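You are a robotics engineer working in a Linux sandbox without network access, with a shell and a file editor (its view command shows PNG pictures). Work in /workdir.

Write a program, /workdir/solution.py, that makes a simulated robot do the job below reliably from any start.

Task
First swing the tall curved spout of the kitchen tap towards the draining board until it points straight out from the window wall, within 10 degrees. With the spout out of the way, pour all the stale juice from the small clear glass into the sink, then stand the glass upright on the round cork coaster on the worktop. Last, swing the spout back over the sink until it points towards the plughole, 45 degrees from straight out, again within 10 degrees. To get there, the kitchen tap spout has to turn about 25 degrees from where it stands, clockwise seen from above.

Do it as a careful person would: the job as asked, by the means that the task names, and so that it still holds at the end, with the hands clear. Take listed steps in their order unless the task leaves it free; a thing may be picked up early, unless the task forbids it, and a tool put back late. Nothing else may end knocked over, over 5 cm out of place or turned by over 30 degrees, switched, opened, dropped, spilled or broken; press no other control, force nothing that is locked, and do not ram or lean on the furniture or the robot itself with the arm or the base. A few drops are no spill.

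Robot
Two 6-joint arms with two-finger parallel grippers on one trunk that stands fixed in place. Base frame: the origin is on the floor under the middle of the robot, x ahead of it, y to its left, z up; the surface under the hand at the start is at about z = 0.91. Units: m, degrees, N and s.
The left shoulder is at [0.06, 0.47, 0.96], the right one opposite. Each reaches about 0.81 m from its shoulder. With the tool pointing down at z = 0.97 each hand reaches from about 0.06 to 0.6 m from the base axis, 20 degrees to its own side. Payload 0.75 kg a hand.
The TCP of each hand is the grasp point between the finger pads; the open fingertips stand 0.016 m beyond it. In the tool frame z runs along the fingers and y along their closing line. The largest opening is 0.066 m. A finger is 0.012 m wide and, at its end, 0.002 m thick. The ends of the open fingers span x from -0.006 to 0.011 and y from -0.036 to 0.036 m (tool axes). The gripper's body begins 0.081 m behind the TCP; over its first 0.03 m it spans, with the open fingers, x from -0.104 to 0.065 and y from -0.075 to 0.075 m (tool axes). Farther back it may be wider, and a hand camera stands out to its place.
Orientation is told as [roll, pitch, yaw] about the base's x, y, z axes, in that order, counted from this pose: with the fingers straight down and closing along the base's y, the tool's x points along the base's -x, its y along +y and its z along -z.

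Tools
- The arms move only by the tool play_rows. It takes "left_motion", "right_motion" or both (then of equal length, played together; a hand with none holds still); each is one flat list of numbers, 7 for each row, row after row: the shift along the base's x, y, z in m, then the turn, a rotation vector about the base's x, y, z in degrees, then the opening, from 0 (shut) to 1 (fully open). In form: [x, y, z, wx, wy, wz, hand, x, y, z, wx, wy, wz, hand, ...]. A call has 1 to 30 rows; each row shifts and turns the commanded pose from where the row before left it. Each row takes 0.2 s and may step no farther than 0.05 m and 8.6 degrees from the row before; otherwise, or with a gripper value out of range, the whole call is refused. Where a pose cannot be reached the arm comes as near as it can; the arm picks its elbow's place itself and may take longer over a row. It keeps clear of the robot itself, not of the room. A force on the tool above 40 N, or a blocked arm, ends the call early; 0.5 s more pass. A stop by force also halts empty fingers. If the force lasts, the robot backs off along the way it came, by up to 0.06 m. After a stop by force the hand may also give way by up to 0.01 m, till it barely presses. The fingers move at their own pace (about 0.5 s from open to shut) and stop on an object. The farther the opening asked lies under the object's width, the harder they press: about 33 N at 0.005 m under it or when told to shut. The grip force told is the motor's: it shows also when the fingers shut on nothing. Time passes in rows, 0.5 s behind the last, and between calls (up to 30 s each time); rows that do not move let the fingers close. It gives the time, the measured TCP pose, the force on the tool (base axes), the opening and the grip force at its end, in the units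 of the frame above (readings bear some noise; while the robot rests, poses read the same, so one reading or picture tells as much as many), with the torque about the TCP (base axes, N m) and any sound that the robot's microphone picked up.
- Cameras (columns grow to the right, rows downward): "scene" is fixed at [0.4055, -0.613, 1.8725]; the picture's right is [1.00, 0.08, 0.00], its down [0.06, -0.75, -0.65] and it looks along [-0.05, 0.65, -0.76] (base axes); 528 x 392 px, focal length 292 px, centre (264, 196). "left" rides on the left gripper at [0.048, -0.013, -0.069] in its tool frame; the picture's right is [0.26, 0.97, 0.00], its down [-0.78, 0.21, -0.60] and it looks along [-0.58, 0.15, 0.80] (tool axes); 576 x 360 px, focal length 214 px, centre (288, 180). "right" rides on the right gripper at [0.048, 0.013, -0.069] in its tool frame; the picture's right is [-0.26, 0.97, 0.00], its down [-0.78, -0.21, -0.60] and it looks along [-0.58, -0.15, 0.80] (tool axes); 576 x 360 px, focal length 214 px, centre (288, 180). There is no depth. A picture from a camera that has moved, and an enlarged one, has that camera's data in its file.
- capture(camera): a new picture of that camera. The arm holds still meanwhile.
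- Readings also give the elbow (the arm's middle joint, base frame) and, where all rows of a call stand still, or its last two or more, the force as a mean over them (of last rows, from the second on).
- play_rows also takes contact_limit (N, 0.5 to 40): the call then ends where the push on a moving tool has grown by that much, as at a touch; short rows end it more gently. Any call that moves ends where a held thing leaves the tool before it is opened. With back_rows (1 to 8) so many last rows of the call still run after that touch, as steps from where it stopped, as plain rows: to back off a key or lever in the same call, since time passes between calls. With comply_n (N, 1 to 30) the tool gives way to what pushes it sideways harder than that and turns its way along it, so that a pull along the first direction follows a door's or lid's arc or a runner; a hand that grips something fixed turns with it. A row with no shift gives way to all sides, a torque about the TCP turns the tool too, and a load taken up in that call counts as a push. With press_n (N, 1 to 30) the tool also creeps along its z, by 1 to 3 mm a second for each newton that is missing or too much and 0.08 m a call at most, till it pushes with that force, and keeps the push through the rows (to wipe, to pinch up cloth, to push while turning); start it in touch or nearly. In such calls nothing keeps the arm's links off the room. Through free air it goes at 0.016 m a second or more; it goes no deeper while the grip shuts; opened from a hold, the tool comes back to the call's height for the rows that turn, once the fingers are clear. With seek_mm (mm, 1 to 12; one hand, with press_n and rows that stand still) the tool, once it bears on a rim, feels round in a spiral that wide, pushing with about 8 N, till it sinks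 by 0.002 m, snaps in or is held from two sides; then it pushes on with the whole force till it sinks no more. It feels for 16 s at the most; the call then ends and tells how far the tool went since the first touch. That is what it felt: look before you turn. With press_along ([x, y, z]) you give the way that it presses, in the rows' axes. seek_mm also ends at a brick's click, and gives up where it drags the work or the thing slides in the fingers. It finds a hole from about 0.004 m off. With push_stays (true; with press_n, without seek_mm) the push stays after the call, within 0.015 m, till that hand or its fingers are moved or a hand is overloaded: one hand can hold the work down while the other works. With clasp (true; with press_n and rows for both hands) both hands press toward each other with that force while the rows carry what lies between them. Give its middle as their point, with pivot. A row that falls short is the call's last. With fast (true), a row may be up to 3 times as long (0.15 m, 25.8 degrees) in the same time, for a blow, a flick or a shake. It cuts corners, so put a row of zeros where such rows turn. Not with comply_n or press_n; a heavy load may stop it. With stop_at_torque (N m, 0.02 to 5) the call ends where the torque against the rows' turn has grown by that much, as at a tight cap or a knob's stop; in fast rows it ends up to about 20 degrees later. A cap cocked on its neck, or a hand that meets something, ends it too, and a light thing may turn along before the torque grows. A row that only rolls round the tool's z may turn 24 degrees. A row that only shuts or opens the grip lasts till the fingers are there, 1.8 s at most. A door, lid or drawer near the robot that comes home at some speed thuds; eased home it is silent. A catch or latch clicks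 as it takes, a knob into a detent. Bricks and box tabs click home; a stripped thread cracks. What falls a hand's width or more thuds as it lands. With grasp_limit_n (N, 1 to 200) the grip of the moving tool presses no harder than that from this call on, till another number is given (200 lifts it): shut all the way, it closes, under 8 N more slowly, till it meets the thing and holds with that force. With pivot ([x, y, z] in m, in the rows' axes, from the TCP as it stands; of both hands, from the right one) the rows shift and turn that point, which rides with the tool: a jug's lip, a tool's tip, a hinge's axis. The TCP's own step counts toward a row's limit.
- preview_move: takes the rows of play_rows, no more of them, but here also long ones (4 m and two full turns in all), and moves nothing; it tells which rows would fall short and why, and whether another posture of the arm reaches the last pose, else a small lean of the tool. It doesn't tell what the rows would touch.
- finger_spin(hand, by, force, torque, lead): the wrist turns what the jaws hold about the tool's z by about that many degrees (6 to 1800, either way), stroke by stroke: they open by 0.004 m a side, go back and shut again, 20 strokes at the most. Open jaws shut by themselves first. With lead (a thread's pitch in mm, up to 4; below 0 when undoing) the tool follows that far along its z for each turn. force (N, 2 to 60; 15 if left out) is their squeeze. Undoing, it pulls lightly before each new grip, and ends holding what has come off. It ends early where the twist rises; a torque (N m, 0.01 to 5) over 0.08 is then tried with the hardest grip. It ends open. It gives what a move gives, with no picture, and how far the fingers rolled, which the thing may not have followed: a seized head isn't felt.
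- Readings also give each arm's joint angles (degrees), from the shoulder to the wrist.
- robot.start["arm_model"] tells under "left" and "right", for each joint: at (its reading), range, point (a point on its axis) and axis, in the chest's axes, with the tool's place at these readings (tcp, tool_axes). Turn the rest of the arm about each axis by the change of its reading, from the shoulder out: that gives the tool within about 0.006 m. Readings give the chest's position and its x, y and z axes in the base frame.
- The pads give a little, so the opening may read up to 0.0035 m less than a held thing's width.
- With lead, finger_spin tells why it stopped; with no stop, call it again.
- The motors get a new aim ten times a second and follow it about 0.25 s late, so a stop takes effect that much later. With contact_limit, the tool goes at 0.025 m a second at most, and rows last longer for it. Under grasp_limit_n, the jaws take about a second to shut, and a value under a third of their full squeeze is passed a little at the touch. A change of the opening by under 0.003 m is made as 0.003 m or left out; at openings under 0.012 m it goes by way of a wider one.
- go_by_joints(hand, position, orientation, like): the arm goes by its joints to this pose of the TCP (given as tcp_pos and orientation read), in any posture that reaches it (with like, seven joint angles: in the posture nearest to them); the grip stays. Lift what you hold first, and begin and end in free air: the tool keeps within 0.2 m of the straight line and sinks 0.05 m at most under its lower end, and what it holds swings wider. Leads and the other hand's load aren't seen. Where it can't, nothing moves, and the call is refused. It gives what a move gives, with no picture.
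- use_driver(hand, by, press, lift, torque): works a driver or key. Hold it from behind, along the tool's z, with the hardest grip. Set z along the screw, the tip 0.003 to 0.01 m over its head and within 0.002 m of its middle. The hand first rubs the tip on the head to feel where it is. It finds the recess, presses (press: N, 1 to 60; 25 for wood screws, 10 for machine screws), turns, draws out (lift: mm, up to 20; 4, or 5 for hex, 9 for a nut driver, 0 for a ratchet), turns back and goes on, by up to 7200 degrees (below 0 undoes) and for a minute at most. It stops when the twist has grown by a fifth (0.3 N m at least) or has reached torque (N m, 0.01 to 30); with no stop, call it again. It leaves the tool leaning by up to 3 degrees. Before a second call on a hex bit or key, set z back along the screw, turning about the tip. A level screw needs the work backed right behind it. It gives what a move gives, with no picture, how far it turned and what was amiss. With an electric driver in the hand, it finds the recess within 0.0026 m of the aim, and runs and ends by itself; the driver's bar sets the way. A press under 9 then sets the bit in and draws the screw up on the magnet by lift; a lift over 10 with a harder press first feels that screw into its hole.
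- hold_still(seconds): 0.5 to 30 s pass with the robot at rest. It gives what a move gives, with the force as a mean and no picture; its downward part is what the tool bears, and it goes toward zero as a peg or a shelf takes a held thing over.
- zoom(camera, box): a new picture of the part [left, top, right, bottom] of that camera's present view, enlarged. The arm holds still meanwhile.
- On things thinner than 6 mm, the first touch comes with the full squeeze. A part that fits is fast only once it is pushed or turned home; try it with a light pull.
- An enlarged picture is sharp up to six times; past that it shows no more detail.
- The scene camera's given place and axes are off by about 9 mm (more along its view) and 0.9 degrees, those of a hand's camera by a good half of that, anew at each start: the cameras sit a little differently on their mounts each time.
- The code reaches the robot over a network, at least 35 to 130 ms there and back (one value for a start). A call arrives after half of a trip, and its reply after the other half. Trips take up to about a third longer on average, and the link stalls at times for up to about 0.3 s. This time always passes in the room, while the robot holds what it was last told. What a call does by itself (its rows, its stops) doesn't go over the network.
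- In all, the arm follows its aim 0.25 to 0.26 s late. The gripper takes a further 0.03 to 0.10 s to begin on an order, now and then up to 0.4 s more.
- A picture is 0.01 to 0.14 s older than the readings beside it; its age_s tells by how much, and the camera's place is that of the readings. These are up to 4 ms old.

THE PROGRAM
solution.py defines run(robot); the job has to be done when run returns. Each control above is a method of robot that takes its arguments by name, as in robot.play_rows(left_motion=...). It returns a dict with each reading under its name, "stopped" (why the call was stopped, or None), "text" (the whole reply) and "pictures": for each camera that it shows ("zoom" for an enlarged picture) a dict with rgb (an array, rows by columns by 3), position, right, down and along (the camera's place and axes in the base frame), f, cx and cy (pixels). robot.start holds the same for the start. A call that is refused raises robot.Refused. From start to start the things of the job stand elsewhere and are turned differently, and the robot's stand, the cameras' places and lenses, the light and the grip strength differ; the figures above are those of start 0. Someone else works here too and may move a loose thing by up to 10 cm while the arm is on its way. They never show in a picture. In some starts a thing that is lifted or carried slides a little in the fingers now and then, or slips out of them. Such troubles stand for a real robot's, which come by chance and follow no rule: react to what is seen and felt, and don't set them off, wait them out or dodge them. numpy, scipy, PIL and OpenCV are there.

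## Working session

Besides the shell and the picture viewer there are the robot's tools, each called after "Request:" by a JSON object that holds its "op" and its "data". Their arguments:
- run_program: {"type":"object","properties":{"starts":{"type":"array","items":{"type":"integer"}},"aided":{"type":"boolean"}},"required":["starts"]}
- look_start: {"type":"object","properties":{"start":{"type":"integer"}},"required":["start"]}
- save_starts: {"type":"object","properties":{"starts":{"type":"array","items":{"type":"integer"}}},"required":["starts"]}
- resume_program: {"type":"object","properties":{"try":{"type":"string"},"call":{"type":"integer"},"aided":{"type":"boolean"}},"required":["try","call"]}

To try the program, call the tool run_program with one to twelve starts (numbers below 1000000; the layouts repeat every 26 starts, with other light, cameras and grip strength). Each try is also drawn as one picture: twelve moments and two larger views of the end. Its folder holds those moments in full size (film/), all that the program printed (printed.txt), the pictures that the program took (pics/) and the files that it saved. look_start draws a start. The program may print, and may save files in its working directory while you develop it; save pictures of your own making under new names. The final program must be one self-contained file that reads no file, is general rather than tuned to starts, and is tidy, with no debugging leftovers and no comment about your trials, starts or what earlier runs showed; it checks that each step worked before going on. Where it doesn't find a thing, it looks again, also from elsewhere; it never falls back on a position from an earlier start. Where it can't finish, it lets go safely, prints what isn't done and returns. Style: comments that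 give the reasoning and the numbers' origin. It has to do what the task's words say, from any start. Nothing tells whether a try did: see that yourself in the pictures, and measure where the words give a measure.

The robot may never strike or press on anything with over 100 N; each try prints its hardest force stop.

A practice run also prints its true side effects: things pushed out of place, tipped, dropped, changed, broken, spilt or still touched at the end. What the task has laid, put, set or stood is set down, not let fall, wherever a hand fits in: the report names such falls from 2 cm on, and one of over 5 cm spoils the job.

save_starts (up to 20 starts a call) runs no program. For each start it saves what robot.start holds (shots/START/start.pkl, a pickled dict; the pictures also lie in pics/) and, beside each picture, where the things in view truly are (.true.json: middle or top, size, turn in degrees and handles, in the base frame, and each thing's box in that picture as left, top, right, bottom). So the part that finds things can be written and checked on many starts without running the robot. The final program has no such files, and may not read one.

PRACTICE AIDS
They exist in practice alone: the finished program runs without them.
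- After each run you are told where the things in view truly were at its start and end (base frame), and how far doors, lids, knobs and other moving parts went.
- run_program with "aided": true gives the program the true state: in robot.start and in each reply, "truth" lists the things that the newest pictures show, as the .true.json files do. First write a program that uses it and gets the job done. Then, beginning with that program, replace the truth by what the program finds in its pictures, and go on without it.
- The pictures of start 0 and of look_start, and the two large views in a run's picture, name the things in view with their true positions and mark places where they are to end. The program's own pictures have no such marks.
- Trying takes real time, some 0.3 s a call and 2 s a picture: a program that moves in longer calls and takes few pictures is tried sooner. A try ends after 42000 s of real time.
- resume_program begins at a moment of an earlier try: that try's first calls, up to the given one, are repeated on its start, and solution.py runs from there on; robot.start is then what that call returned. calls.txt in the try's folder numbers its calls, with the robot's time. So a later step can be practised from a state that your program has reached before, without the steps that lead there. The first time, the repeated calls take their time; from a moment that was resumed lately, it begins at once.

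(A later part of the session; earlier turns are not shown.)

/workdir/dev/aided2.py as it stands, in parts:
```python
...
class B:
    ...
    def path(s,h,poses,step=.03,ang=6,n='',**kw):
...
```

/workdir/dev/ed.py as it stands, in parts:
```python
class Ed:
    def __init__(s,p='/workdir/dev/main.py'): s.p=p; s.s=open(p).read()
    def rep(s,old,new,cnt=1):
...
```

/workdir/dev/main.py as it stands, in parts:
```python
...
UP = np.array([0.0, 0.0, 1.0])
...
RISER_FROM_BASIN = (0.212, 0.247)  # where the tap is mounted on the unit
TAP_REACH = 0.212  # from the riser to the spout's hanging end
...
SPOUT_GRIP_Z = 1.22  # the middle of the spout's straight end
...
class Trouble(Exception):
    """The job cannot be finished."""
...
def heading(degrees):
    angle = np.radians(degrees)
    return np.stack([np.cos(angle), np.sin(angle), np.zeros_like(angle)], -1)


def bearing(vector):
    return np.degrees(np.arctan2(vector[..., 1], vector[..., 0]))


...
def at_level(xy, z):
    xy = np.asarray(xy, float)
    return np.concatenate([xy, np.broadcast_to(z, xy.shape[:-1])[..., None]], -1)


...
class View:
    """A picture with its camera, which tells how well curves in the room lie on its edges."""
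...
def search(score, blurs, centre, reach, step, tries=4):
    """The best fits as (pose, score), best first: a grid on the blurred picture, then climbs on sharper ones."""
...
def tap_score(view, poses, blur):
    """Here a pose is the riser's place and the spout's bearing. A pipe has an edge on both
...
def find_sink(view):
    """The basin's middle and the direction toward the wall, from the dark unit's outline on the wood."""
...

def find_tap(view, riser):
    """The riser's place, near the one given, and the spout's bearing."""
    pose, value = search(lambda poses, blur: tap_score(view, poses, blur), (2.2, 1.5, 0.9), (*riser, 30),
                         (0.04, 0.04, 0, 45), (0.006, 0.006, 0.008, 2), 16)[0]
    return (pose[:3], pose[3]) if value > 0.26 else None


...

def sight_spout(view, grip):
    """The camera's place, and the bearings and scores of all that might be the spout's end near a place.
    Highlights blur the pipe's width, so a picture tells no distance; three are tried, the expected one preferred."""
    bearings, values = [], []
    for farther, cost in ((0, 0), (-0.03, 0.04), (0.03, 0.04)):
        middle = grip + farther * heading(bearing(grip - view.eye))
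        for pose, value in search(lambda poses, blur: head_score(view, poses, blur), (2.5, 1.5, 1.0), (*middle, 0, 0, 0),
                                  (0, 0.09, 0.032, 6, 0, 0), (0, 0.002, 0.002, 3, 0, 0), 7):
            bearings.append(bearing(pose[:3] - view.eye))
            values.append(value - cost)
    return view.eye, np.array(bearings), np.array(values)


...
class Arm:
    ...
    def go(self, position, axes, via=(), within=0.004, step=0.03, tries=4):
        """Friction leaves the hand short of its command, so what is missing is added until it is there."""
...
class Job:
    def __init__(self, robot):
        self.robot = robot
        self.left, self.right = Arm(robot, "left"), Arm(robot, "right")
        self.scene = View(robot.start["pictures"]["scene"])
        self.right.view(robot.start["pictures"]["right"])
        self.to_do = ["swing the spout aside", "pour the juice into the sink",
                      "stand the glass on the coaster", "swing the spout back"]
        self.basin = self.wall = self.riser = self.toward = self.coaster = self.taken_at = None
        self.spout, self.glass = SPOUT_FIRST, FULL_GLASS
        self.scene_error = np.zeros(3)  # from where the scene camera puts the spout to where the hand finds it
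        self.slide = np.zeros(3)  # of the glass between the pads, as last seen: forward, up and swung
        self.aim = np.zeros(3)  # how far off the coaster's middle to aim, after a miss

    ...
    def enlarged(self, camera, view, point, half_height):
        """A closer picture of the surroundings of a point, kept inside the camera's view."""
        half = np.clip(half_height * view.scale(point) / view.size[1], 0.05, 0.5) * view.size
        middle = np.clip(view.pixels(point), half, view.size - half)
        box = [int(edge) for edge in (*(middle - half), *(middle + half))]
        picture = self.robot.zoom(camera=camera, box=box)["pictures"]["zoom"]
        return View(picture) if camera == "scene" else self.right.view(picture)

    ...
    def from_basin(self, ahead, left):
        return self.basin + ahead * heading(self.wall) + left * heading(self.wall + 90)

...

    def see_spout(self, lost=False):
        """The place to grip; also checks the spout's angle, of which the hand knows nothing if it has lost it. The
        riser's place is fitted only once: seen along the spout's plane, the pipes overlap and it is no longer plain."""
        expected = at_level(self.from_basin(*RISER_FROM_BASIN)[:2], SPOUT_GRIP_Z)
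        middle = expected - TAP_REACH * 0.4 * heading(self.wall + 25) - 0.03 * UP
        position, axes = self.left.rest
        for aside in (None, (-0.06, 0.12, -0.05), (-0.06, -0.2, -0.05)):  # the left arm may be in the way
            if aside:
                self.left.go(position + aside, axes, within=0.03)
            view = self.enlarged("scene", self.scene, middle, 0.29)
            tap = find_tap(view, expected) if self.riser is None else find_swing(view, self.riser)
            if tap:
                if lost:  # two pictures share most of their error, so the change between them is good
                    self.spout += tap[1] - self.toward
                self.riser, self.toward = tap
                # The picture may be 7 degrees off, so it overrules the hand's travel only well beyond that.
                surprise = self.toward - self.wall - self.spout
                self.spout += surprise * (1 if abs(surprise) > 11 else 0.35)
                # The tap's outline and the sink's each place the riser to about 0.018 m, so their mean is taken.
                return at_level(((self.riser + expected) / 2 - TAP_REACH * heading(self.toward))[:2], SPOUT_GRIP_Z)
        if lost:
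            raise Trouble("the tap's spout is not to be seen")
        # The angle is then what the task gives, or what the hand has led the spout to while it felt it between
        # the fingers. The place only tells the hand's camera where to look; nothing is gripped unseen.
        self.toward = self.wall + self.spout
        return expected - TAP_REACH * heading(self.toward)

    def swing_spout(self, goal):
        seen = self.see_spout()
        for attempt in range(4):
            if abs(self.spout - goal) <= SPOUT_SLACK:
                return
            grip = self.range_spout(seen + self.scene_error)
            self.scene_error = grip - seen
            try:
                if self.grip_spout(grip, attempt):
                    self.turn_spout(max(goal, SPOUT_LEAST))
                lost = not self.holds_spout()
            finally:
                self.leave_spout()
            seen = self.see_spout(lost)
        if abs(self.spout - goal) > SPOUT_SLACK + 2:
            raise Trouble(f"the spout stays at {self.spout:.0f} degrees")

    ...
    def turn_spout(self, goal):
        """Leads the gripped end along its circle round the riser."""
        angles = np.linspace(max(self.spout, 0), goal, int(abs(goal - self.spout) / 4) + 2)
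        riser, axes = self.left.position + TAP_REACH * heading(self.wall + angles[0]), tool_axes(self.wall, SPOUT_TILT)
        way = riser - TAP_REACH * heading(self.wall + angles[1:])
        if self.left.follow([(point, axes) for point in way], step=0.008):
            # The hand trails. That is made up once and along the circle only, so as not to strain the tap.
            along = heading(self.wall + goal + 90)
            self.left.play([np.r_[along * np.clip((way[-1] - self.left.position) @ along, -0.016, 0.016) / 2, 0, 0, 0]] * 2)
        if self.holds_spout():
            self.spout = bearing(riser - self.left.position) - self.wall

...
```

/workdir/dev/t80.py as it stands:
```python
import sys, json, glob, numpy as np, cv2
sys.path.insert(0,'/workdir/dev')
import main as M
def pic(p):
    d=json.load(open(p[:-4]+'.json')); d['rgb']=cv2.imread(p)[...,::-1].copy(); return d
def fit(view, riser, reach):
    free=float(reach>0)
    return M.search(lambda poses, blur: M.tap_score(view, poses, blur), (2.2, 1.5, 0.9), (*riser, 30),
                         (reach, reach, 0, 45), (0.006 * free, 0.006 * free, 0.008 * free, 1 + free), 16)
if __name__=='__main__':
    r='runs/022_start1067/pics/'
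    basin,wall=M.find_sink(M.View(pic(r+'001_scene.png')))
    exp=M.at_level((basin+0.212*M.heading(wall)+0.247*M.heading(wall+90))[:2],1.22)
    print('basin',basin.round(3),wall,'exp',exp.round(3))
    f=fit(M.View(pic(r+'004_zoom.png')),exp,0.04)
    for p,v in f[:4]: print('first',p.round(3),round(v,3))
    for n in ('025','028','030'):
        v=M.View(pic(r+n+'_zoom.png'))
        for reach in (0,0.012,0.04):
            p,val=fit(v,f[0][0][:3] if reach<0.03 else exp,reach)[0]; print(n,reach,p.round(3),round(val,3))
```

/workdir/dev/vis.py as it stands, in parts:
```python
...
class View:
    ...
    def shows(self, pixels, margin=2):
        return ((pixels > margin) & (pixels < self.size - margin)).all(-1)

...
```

```bash
cd /workdir && cp dev/main.py dev/main_032.py && python - <<'EOF'
import sys,re; sys.path.insert(0,'dev')
s=open('dev/main.py').read()
a=s.index('def find_tap('); b=s.index('def sight_spout(')
s=s[:a]+'''def find_tap(view, riser, earlier):
    """The riser's place, near the one given, and the spout's bearing. Seen along the spout's plane the pipes
    overlap, and seen across it the swing hardly shows. So an earlier picture, if there is one, is fitted
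    along with this one: it has a bearing of its own, but shares the riser."""
    def score(poses, blur):
        now = tap_score(view, poses[:, :4], blur)
        return now + tap_score(earlier[0], poses[:, [0, 1, 2, 4]], blur) if earlier else now

    pose, _ = search(score, (2.2, 1.5, 0.9), (*riser, 30, earlier[1] if earlier else 0), (0.04, 0.04, 0, 45, 0),
                     (0.006, 0.006, 0.008, 2, 2 * bool(earlier)), 16)[0]
    return (pose[:3], pose[3]) if tap_score(view, pose[None, :4], 0.9)[0] > 0.26 else None


'''+s[b:]
a=s.index('    def see_spout('); b=s.index('    def swing_spout(')
s=s[:a]+'''    def see_spout(self, lost=False):
        """The place to grip; also checks the spout's angle, of which the hand knows nothing if it has lost it."""
        expected = at_level(self.from_basin(*RISER_FROM_BASIN)[:2], SPOUT_GRIP_Z)
        middle = expected - TAP_REACH * 0.4 * heading(self.wall + 25) - 0.03 * UP
        position, axes = self.left.rest
        for aside in (None, (-0.06, 0.12, -0.05), (-0.06, -0.2, -0.05)):  # the left arm may be in the way
            if aside:
                self.left.go(position + aside, axes, within=0.03)
            view = self.enlarged("scene", self.scene, middle, 0.29)
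            tap = find_tap(view, expected, self.first_sight)
            if tap:
                riser, toward = tap
                self.first_sight = self.first_sight or (view, toward)
                # The picture may be 7 degrees off, so it overrules the hand's travel only well beyond that.
                surprise = max(toward - self.wall, 0) - self.spout  # the spout does not pass its end stop
                self.spout += surprise * (1 if lost or abs(surprise) > 11 else 0.35)
                # The tap's outline and the sink's each place the riser to about 0.018 m, so their mean is taken.
                return at_level(((riser + expected) / 2 - TAP_REACH * heading(toward))[:2], SPOUT_GRIP_Z)
        if lost:
            raise Trouble("the tap's spout is not to be seen")
        # The angle is then what the task gives, or what the hand has led the spout to while it felt it between
        # the fingers. The place only tells the hand's camera where to look; nothing is gripped unseen.
        return expected - TAP_REACH * heading(self.wall + self.spout)

'''+s[b:]
def rep(o,n):
    global s
    assert s.count(o)==1,o
    s=s.replace(o,n)
rep('self.basin = self.wall = self.riser = self.toward = self.coaster = self.taken_at = None\n','self.basin = self.wall = self.coaster = self.taken_at = None\n        self.first_sight = None  # of the tap: the picture, and the spout\'s bearing in it\n')
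rep('np.linspace(max(self.spout, 0), goal,','np.linspace(self.spout, goal,')
open('dev/main.py','w').write(s)
EOF
grep -n "self.riser\|self.toward\|find_swing" dev/main.py; cp dev/main.py solution.py; python -m py_compile solution.py
cat > dev/t91.py <<'EOF'
import sys, glob, os, numpy as np
sys.path.insert(0,'/workdir/dev')
import main as M
from t80 import pic
from multiprocessing import Pool
def one(d):
    r='runs/'+d+'/pics/'
    names=sorted(os.path.basename(p)[:-4] for p in glob.glob(r+'*.png'))
    basin,wall=M.find_sink(M.View(pic(r+'001_scene.png')))
    exp=M.at_level((basin+0.212*M.heading(wall)+0.247*M.heading(wall+90))[:2],1.22)
    zs=[n for i,n in enumerate(names) if i>=3 and n.endswith('zoom') and (names[i-1].endswith('left') or (i+1<len(names) and names[i+1].endswith('left')))]
    v0=M.View(pic(r+zs[0]+'.png')); first=M.find_tap(v0,exp,None)
    return d,round(first[1]-wall,1),[None if t is None else round(float(t[1]-wall),1) for t in (M.find_tap(M.View(pic(r+n+'.png')),exp,(v0,first[1])) for n in zs[1:])]
if __name__=='__main__':
    with Pool(2) as p:
        for o in p.map(one,['032_start1081','032_start1083','022_start1067','016_start1049','016_start1040','022_start1071'],1): print(*o)
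EOF
OMP_NUM_THREADS=1 OPENBLAS_NUM_THREADS=1 python dev/t91.py; md5sum solution.py
```

```text
032_start1081 28.5 [4.3, 2.2, 1.9, -1.8]
032_start1083 27.4 [4.7, 0.6, -2.5, -2.5, 41.8]
022_start1067 25.2 [3.2]
016_start1049 26.4 [3.5, 3.5, 48.1]
016_start1040 24.4 [4.3, 4.0, 13.8, 48.4]
022_start1071 25.9 [2.9, 2.9, 42.5]
d1f8751ccfef6ec7cf8219f798c763a9  solution.py
```

Request:
{"op": "run_program", "data": {"starts": [1081,1083,1067,2063,1087,1088,1089,1090,1091,1092,1093,1094], "aided": false}}

```text
start 1081: the program ran to its end; ended at 153 s after 96 calls; force stops 0; side effects: none; picture: runs/033_start1081/film.png
truly, at the start (base frame, m): kitchen tap spout middle [0.696, 0.309, 1.279], turned to 25.0 degrees (shut 0.0, open 60.0); small glass middle [0.281, -0.118, 0.948], turned 0.0 degrees; kitchen sink top [0.56, 0.098, 0.748], turned -90.0 degrees; coaster middle [0.419, -0.368, 0.913], turned 163.0 degrees; cutlery top drawer middle [0.476, -0.458, 0.779], slid to 0.0 (shut 0.0, open 0.42); dish cloth middle [0.667, 0.489, 0.932], its own corners [[0.576, 0.519, 0.918], [0.657, 0.452, 0.918], [0.791, 0.464, 0.918], [0.705, 0.522, 0.957]], 28% lying open
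truly, at the end (base frame, m): kitchen tap spout middle [0.71, 0.288, 1.279], turned to 42.4 degrees (shut 0.0, open 60.0); small glass middle [0.408, -0.366, 0.954], turned -44.0 degrees; kitchen sink top [0.56, 0.098, 0.748], turned -90.0 degrees; coaster middle [0.419, -0.368, 0.913], turned 163.0 degrees; cutlery top drawer middle [0.476, -0.458, 0.779], slid to 0.0 (shut 0.0, open 0.42); dish cloth middle [0.667, 0.489, 0.932], its own corners [[0.576, 0.519, 0.918], [0.657, 0.452, 0.918], [0.791, 0.464, 0.918], [0.705, 0.522, 0.957]], 28% lying open
truly, parts that move: kitchen tap spout turns from 0 (shut) to 60 (open) degrees: 25 at the start, 2.1 to 42.4 on the way, 42.4 at the end; cutlery top drawer slides from 0 (shut) to 420 (open) mm: 0 at the start, 0 to 0 on the way, 0 at the end; kitchen tap lever turns from 0 (shut) to 40 (open) degrees: 0 at the start, 0 to 0 on the way, 0 at the end
Done: the juice is poured out, the glass is on the coaster and the spout is back over the sink.

start 1083: the program ran to its end; ended at 146 s after 92 calls; force stops 0; side effects: none; picture: runs/033_start1083/film.png
truly, at the start (base frame, m): kitchen tap spout middle [0.696, 0.309, 1.279], turned to 25.0 degrees (shut 0.0, open 60.0); small glass middle [0.29, -0.104, 0.948], turned -84.0 degrees; kitchen sink top [0.56, 0.098, 0.748], turned -90.0 degrees; coaster middle [0.432, -0.285, 0.913], turned 148.0 degrees; cutlery top drawer middle [0.476, -0.458, 0.779], slid to 0.0 (shut 0.0, open 0.42); dish cloth middle [0.667, 0.489, 0.932], its own corners [[0.576, 0.519, 0.918], [0.657, 0.452, 0.918], [0.791, 0.464, 0.918], [0.705, 0.522, 0.957]], 28% lying open
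truly, at the end (base frame, m): kitchen tap spout middle [0.71, 0.288, 1.279], turned to 42.4 degrees (shut 0.0, open 60.0); small glass middle [0.434, -0.287, 0.954], turned -116.0 degrees; kitchen sink top [0.56, 0.098, 0.748], turned -90.0 degrees; coaster middle [0.432, -0.285, 0.913], turned 148.0 degrees; cutlery top drawer middle [0.476, -0.458, 0.779], slid to 0.0 (shut 0.0, open 0.42); dish cloth middle [0.667, 0.489, 0.932], its own corners [[0.576, 0.519, 0.918], [0.657, 0.452, 0.918], [0.791, 0.464, 0.918], [0.705, 0.522, 0.957]], 28% lying open
truly, parts that move: kitchen tap spout turns from 0 (shut) to 60 (open) degrees: 25 at the start, 2.4 to 42.4 on the way, 42.4 at the end; cutlery top drawer slides from 0 (shut) to 420 (open) mm: 0 at the start, 0 to 0 on the way, 0 at the end; kitchen tap lever turns from 0 (shut) to 40 (open) degrees: 0 at the start, 0 to 0 on the way, 0 at the end
Done: the juice is poured out, the glass is on the coaster and the spout is back over the sink.

start 1067: the program ran to its end; ended at 186 s after 132 calls; force stops 0; side effects: none; picture: runs/033_start1067/film.png
truly, at the start (base frame, m): kitchen tap spout middle [0.696, 0.309, 1.279], turned to 25.0 degrees (shut 0.0, open 60.0); small glass middle [0.32, -0.176, 0.948], turned 51.0 degrees; kitchen sink top [0.56, 0.098, 0.748], turned -90.0 degrees; coaster middle [0.368, -0.433, 0.913], turned -86.0 degrees; cutlery top drawer middle [0.476, -0.458, 0.779], slid to 0.0 (shut 0.0, open 0.42); dish cloth middle [0.667, 0.489, 0.932], its own corners [[0.576, 0.519, 0.918], [0.657, 0.452, 0.918], [0.791, 0.464, 0.918], [0.705, 0.522, 0.957]], 28% lying open
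truly, at the end (base frame, m): kitchen tap spout middle [0.711, 0.287, 1.279], turned to 43.2 degrees (shut 0.0, open 60.0); small glass middle [0.364, -0.425, 0.954], turned 11.0 degrees; kitchen sink top [0.56, 0.098, 0.748], turned -90.0 degrees; coaster middle [0.368, -0.43, 0.913], turned -84.0 degrees; cutlery top drawer middle [0.476, -0.458, 0.779], slid to 0.0 (shut 0.0, open 0.42)
truly, parts that move: kitchen tap spout turns from 0 (shut) to 60 (open) degrees: 25 at the start, 2.4 to 43.2 on the way, 43.2 at the end; cutlery top drawer slides from 0 (shut) to 420 (open) mm: 0 at the start, 0 to 0 on the way, 0 at the end; kitchen tap lever turns from 0 (shut) to 40 (open) degrees: 0 at the start, 0 to 0 on the way, 0 at the end; cutlery second drawer slides from 0 (shut) to 420 (open) mm: 0 at the start, 0 to 0 on the way, 0 at the end
Done: the juice is poured out, the glass is on the coaster and the spout is back over the sink.

start 2063: the program ran to its end; ended at 170 s after 109 calls; force stops 0; side effects: none; picture: runs/033_start2063/film.png
truly, at the start (base frame, m): kitchen tap spout middle [0.696, 0.309, 1.279], turned to 25.0 degrees (shut 0.0, open 60.0); small glass middle [0.312, -0.188, 0.948], turned 24.0 degrees; kitchen sink top [0.56, 0.098, 0.748], turned -90.0 degrees; coaster middle [0.411, -0.315, 0.913], turned 97.0 degrees; cutlery top drawer middle [0.476, -0.458, 0.779], slid to 0.0 (shut 0.0, open 0.42); dish cloth middle [0.667, 0.489, 0.932], its own corners [[0.576, 0.519, 0.918], [0.657, 0.452, 0.918], [0.791, 0.464, 0.918], [0.705, 0.522, 0.957]], 28% lying open
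truly, at the end (base frame, m): kitchen tap spout middle [0.712, 0.286, 1.279], turned to 44.8 degrees (shut 0.0, open 60.0); small glass middle [0.396, -0.313, 0.954], turned 1.0 degrees; kitchen sink top [0.56, 0.098, 0.748], turned -90.0 degrees; coaster middle [0.411, -0.315, 0.913], turned 97.0 degrees; cutlery top drawer middle [0.476, -0.458, 0.779], slid to 0.0 (shut 0.0, open 0.42); dish cloth middle [0.667, 0.489, 0.932], its own corners [[0.576, 0.519, 0.918], [0.657, 0.452, 0.918], [0.791, 0.464, 0.918], [0.705, 0.522, 0.957]], 28% lying open
truly, parts that move: kitchen tap spout turns from 0 (shut) to 60 (open) degrees: 25 at the start, 3.3 to 44.8 on the way, 44.8 at the end; cutlery top drawer slides from 0 (shut) to 420 (open) mm: 0 at the start, 0 to 0 on the way, 0 at the end; kitchen tap lever turns from 0 (shut) to 40 (open) degrees: 0 at the start, 0 to 0 on the way, 0 at the end; cutlery second drawer slides from 0 (shut) to 420 (open) mm: 0 at the start, 0 to 0 on the way, 0 at the end
Done: the juice is poured out, the glass is on the coaster and the spout is back over the sink.

start 1087: the program ran to its end; ended at 150 s after 100 calls; force stops 0; side effects: none; picture: runs/033_start1087/film.png
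truly, at the start (base frame, m): kitchen tap spout middle [0.696, 0.309, 1.279], turned to 25.0 degrees (shut 0.0, open 60.0); small glass middle [0.298, -0.152, 0.948], turned 81.0 degrees; kitchen sink top [0.56, 0.098, 0.748], turned -90.0 degrees; coaster middle [0.483, -0.236, 0.913], turned 33.0 degrees; cutlery top drawer middle [0.476, -0.458, 0.779], slid to 0.0 (shut 0.0, open 0.42); dish cloth middle [0.667, 0.489, 0.932], its own corners [[0.576, 0.519, 0.918], [0.657, 0.452, 0.918], [0.791, 0.464, 0.918], [0.705, 0.522, 0.957]], 28% lying open
truly, at the end (base frame, m): kitchen tap spout middle [0.711, 0.288, 1.279], turned to 43.1 degrees (shut 0.0, open 60.0); small glass middle [0.485, -0.238, 0.954], turned 55.0 degrees; kitchen sink top [0.56, 0.098, 0.748], turned -90.0 degrees; coaster middle [0.483, -0.236, 0.913], turned 33.0 degrees; cutlery top drawer middle [0.476, -0.458, 0.779], slid to 0.0 (shut 0.0, open 0.42); dish cloth middle [0.667, 0.489, 0.932], its own corners [[0.576, 0.519, 0.918], [0.657, 0.452, 0.918], [0.791, 0.464, 0.918], [0.705, 0.522, 0.957]], 28% lying open
truly, parts that move: kitchen tap spout turns from 0 (shut) to 60 (open) degrees: 25 at the start, 3.3 to 43.1 on the way, 43.1 at the end; cutlery top drawer slides from 0 (shut) to 420 (open) mm: 0 at the start, 0 to 0 on the way, 0 at the end; kitchen tap lever turns from 0 (shut) to 40 (open) degrees: 0 at the start, 0 to 0 on the way, 0 at the end
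Done: the juice is poured out, the glass is on the coaster and the spout is back over the sink.

start 1088: the program ran to its end; ended at 146 s after 95 calls; force stops 0; side effects: none; picture: runs/033_start1088/film.png
truly, at the start (base frame, m): kitchen tap spout middle [0.696, 0.309, 1.279], turned to 25.0 degrees (shut 0.0, open 60.0); small glass middle [0.325, -0.08, 0.948], turned -173.0 degrees; kitchen sink top [0.56, 0.098, 0.748], turned -90.0 degrees; coaster middle [0.5, -0.36, 0.913], turned 121.0 degrees; cutlery top drawer middle [0.476, -0.458, 0.779], slid to 0.0 (shut 0.0, open 0.42); dish cloth middle [0.667, 0.489, 0.932], its own corners [[0.576, 0.519, 0.918], [0.657, 0.452, 0.918], [0.791, 0.464, 0.918], [0.705, 0.522, 0.957]], 28% lying open
truly, at the end (base frame, m): kitchen tap spout middle [0.711, 0.287, 1.279], turned to 43.5 degrees (shut 0.0, open 60.0); small glass middle [0.501, -0.362, 0.954], turned 144.0 degrees; kitchen sink top [0.56, 0.098, 0.748], turned -90.0 degrees; coaster middle [0.5, -0.36, 0.913], turned 121.0 degrees; cutlery top drawer middle [0.476, -0.458, 0.779], slid to 0.0 (shut 0.0, open 0.42); dish cloth middle [0.667, 0.489, 0.932], its own corners [[0.576, 0.519, 0.918], [0.657, 0.452, 0.918], [0.791, 0.464, 0.918], [0.705, 0.522, 0.957]], 28% lying open
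truly, parts that move: kitchen tap spout turns from 0 (shut) to 60 (open) degrees: 25 at the start, 2.6 to 43.5 on the way, 43.5 at the end; cutlery top drawer slides from 0 (shut) to 420 (open) mm: 0 at the start, 0 to 0 on the way, 0 at the end; kitchen tap lever turns from 0 (shut) to 40 (open) degrees: 0 at the start, 0 to 0 on the way, 0 at the end; cutlery second drawer slides from 0 (shut) to 420 (open) mm: 0 at the start, 0 to 0 on the way, 0 at the end
Done: the juice is poured out, the glass is on the coaster and the spout is back over the sink.

start 1089: the program ran to its end; ended at 162 s after 97 calls; force stops 0; side effects: none; picture: runs/033_start1089/film.png
truly, at the start (base frame, m): kitchen tap spout middle [0.696, 0.309, 1.279], turned to 25.0 degrees (shut 0.0, open 60.0); small glass middle [0.315, -0.218, 0.948], turned -125.0 degrees; kitchen sink top [0.56, 0.098, 0.748], turned -90.0 degrees; coaster middle [0.414, -0.237, 0.913], turned -18.0 degrees; cutlery top drawer middle [0.476, -0.458, 0.779], slid to 0.0 (shut 0.0, open 0.42); dish cloth middle [0.667, 0.489, 0.932], its own corners [[0.576, 0.519, 0.918], [0.657, 0.452, 0.918], [0.791, 0.464, 0.918], [0.705, 0.522, 0.957]], 28% lying open
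truly, at the end (base frame, m): kitchen tap spout middle [0.709, 0.289, 1.279], turned to 41.4 degrees (shut 0.0, open 60.0); small glass middle [0.412, -0.237, 0.954], turned -136.0 degrees; kitchen sink top [0.56, 0.098, 0.748], turned -90.0 degrees; coaster middle [0.414, -0.237, 0.913], turned -18.0 degrees; cutlery top drawer middle [0.476, -0.458, 0.779], slid to 0.0 (shut 0.0, open 0.42); dish cloth middle [0.667, 0.489, 0.932], its own corners [[0.576, 0.519, 0.918], [0.657, 0.452, 0.918], [0.791, 0.464, 0.918], [0.705, 0.522, 0.957]], 28% lying open
truly, parts that move: kitchen tap spout turns from 0 (shut) to 60 (open) degrees: 25 at the start, -1.6 to 41.4 on the way, 41.4 at the end; cutlery top drawer slides from 0 (shut) to 420 (open) mm: 0 at the start, 0 to 0 on the way, 0 at the end; kitchen tap lever turns from 0 (shut) to 40 (open) degrees: 0 at the start, 0 to 0 on the way, 0 at the end
Done: the juice is poured out, the glass is on the coaster and the spout is back over the sink.

start 1090: the program ran to its end; ended at 154 s after 98 calls; force stops 0; side effects: none; picture: runs/033_start1090/film.png
truly, at the start (base frame, m): kitchen tap spout middle [0.696, 0.309, 1.279], turned to 25.0 degrees (shut 0.0, open 60.0); small glass middle [0.303, -0.205, 0.948], turned -42.0 degrees; kitchen sink top [0.56, 0.098, 0.748], turned -90.0 degrees; coaster middle [0.368, -0.398, 0.913], turned 25.0 degrees; cutlery top drawer middle [0.476, -0.458, 0.779], slid to 0.0 (shut 0.0, open 0.42); dish cloth middle [0.667, 0.489, 0.932], its own corners [[0.576, 0.519, 0.918], [0.657, 0.452, 0.918], [0.791, 0.464, 0.918], [0.705, 0.522, 0.957]], 28% lying open
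truly, at the end (base frame, m): kitchen tap spout middle [0.711, 0.287, 1.279], turned to 43.4 degrees (shut 0.0, open 60.0); small glass middle [0.363, -0.4, 0.954], turned -77.0 degrees; kitchen sink top [0.56, 0.098, 0.748], turned -90.0 degrees; coaster middle [0.368, -0.398, 0.913], turned 25.0 degrees; cutlery top drawer middle [0.476, -0.458, 0.779], slid to 0.0 (shut 0.0, open 0.42); dish cloth middle [0.667, 0.489, 0.932], its own corners [[0.576, 0.519, 0.918], [0.657, 0.452, 0.918], [0.791, 0.464, 0.918], [0.705, 0.522, 0.957]], 28% lying open
truly, parts that move: kitchen tap spout turns from 0 (shut) to 60 (open) degrees: 25 at the start, 3.7 to 43.4 on the way, 43.4 at the end; cutlery top drawer slides from 0 (shut) to 420 (open) mm: 0 at the start, 0 to 0 on the way, 0 at the end; kitchen tap lever turns from 0 (shut) to 40 (open) degrees: 0 at the start, 0 to 0 on the way, 0 at the end; cutlery second drawer slides from 0 (shut) to 420 (open) mm: 0 at the start, 0 to 0 on the way, 0 at the end
Done: the juice is poured out, the glass is on the coaster and the spout is back over the sink.

start 1091: the program ran to its end; ended at 146 s after 96 calls; force stops 0; side effects: none; picture: runs/033_start1091/film.png
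truly, at the start (base frame, m): kitchen tap spout middle [0.696, 0.309, 1.279], turned to 25.0 degrees (shut 0.0, open 60.0); small glass middle [0.322, -0.223, 0.948], turned -63.0 degrees; kitchen sink top [0.56, 0.098, 0.748], turned -90.0 degrees; coaster middle [0.356, -0.395, 0.913], turned -115.0 degrees; cutlery top drawer middle [0.476, -0.458, 0.779], slid to 0.0 (shut 0.0, open 0.42); dish cloth middle [0.667, 0.489, 0.932], its own corners [[0.576, 0.519, 0.918], [0.657, 0.452, 0.918], [0.791, 0.464, 0.918], [0.705, 0.522, 0.957]], 28% lying open
truly, at the end (base frame, m): kitchen tap spout middle [0.71, 0.288, 1.279], turned to 42.9 degrees (shut 0.0, open 60.0); small glass middle [0.35, -0.403, 0.954], turned -93.0 degrees; kitchen sink top [0.56, 0.098, 0.748], turned -90.0 degrees; coaster middle [0.356, -0.395, 0.913], turned -115.0 degrees; cutlery top drawer middle [0.476, -0.458, 0.779], slid to 0.0 (shut 0.0, open 0.42); dish cloth middle [0.667, 0.489, 0.932], its own corners [[0.576, 0.519, 0.918], [0.657, 0.452, 0.918], [0.791, 0.464, 0.918], [0.705, 0.522, 0.957]], 28% lying open
truly, parts that move: kitchen tap spout turns from 0 (shut) to 60 (open) degrees: 25 at the start, 2.1 to 42.9 on the way, 42.9 at the end; cutlery top drawer slides from 0 (shut) to 420 (open) mm: 0 at the start, 0 to 0 on the way, 0 at the end; kitchen tap lever turns from 0 (shut) to 40 (open) degrees: 0 at the start, 0 to 0 on the way, 0 at the end; cutlery second drawer slides from 0 (shut) to 420 (open) mm: 0 at the start, 0 to 0 on the way, 0 at the end
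Done: the juice is poured out, the glass is on the coaster and the spout is back over the sink.

start 1092: the program ran to its end; ended at 146 s after 94 calls; force stops 0; side effects: none; picture: runs/033_start1092/film.png
truly, at the start (base frame, m): kitchen tap spout middle [0.696, 0.309, 1.279], turned to 25.0 degrees (shut 0.0, open 60.0); small glass middle [0.359, -0.223, 0.948], turned 163.0 degrees; kitchen sink top [0.56, 0.098, 0.748], turned -90.0 degrees; coaster middle [0.503, -0.347, 0.913], turned -178.0 degrees; cutlery top drawer middle [0.476, -0.458, 0.779], slid to 0.0 (shut 0.0, open 0.42); dish cloth middle [0.667, 0.489, 0.932], its own corners [[0.576, 0.519, 0.918], [0.657, 0.452, 0.918], [0.791, 0.464, 0.918], [0.705, 0.522, 0.957]], 28% lying open
truly, at the end (base frame, m): kitchen tap spout middle [0.711, 0.287, 1.279], turned to 43.8 degrees (shut 0.0, open 60.0); small glass middle [0.503, -0.347, 0.954], turned 134.0 degrees; kitchen sink top [0.56, 0.098, 0.748], turned -90.0 degrees; coaster middle [0.503, -0.347, 0.913], turned -178.0 degrees; cutlery top drawer middle [0.476, -0.458, 0.779], slid to 0.0 (shut 0.0, open 0.42); dish cloth middle [0.667, 0.489, 0.932], its own corners [[0.576, 0.519, 0.918], [0.657, 0.452, 0.918], [0.791, 0.464, 0.918], [0.705, 0.522, 0.957]], 28% lying open
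truly, parts that move: kitchen tap spout turns from 0 (shut) to 60 (open) degrees: 25 at the start, 3.9 to 43.8 on the way, 43.8 at the end; cutlery top drawer slides from 0 (shut) to 420 (open) mm: 0 at the start, 0 to 0 on the way, 0 at the end; kitchen tap lever turns from 0 (shut) to 40 (open) degrees: 0 at the start, 0 to 0 on the way, 0 at the end
Done: the juice is poured out, the glass is on the coaster and the spout is back over the sink.

start 1093: the program ran to its end; ended at 147 s after 99 calls; force stops 0; side effects: none; picture: runs/033_start1093/film.png
truly, at the start (base frame, m): kitchen tap spout middle [0.696, 0.309, 1.279], turned to 25.0 degrees (shut 0.0, open 60.0); small glass middle [0.32, -0.176, 0.948], turned 51.0 degrees; kitchen sink top [0.56, 0.098, 0.748], turned -90.0 degrees; coaster middle [0.368, -0.433, 0.913], turned -86.0 degrees; cutlery top drawer middle [0.476, -0.458, 0.779], slid to 0.0 (shut 0.0, open 0.42); dish cloth middle [0.667, 0.489, 0.932], its own corners [[0.576, 0.519, 0.918], [0.657, 0.452, 0.918], [0.791, 0.464, 0.918], [0.705, 0.522, 0.957]], 28% lying open
truly, at the end (base frame, m): kitchen tap spout middle [0.711, 0.287, 1.279], turned to 43.9 degrees (shut 0.0, open 60.0); small glass middle [0.376, -0.43, 0.954], turned 15.0 degrees; kitchen sink top [0.56, 0.098, 0.748], turned -90.0 degrees; coaster middle [0.368, -0.433, 0.913], turned -85.0 degrees; cutlery top drawer middle [0.476, -0.458, 0.779], slid to 0.0 (shut 0.0, open 0.42); dish cloth middle [0.667, 0.489, 0.932], its own corners [[0.576, 0.519, 0.918], [0.657, 0.452, 0.918], [0.791, 0.464, 0.918], [0.705, 0.522, 0.957]], 28% lying open
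truly, parts that move: kitchen tap spout turns from 0 (shut) to 60 (open) degrees: 25 at the start, 2.7 to 43.9 on the way, 43.9 at the end; cutlery top drawer slides from 0 (shut) to 420 (open) mm: 0 at the start, 0 to 0 on the way, 0 at the end; kitchen tap lever turns from 0 (shut) to 40 (open) degrees: 0 at the start, 0 to 0 on the way, 0 at the end; cutlery second drawer slides from 0 (shut) to 420 (open) mm: 0 at the start, 0 to 0 on the way, 0 at the end
Done: the juice is poured out, the glass is on the coaster and the spout is back over the sink.

start 1094: the program ran to its end; ended at 152 s after 99 calls; force stops 0; side effects: none; picture: runs/033_start1094/film.png
truly, at the start (base frame, m): kitchen tap spout middle [0.696, 0.309, 1.279], turned to 25.0 degrees (shut 0.0, open 60.0); small glass middle [0.314, -0.067, 0.948], turned -162.0 degrees; kitchen sink top [0.56, 0.098, 0.748], turned -90.0 degrees; coaster middle [0.365, -0.334, 0.913], turned 59.0 degrees; cutlery top drawer middle [0.476, -0.458, 0.779], slid to 0.0 (shut 0.0, open 0.42); dish cloth middle [0.667, 0.489, 0.932], its own corners [[0.576, 0.519, 0.918], [0.657, 0.452, 0.918], [0.791, 0.464, 0.918], [0.705, 0.522, 0.957]], 28% lying open
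truly, at the end (base frame, m): kitchen tap spout middle [0.708, 0.29, 1.279], turned to 40.6 degrees (shut 0.0, open 60.0); small glass middle [0.361, -0.334, 0.954], turned 164.0 degrees; kitchen sink top [0.56, 0.098, 0.748], turned -90.0 degrees; coaster middle [0.365, -0.334, 0.913], turned 59.0 degrees; cutlery top drawer middle [0.476, -0.458, 0.779], slid to 0.0 (shut 0.0, open 0.42); dish cloth middle [0.667, 0.489, 0.932], its own corners [[0.576, 0.519, 0.918], [0.657, 0.452, 0.918], [0.791, 0.464, 0.918], [0.705, 0.522, 0.957]], 28% lying open
truly, parts that move: kitchen tap spout turns from 0 (shut) to 60 (open) degrees: 25 at the start, -0.4 to 40.6 on the way, 40.6 at the end; cutlery top drawer slides from 0 (shut) to 420 (open) mm: 0 at the start, 0 to 0 on the way, 0 at the end; kitchen tap lever turns from 0 (shut) to 40 (open) degrees: 0 at the start, 0 to 0 on the way, 0 at the end; cutlery second drawer slides from 0 (shut) to 420 (open) mm: 0 at the start, 0 to 0 on the way, 0 at the end
Done: the juice is poured out, the glass is on the coaster and the spout is back over the sink.
```

```bash
cd /workdir; ls runs/033_start1067/pics | grep png | sed 's/.png//' | tail -n +20 | tr '\n' ' '; md5sum solution.py dev/main.py
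```

```text
060_right 071_right 073_right 094_zoom 097_right 099_right 102_right 105_right 107_right 115_right 135_zoom 137_zoom 140_left 142_left 144_left 146_left 157_zoom d1f8751ccfef6ec7cf8219f798c763a9  solution.py
d1f8751ccfef6ec7cf8219f798c763a9  dev/main.py
```

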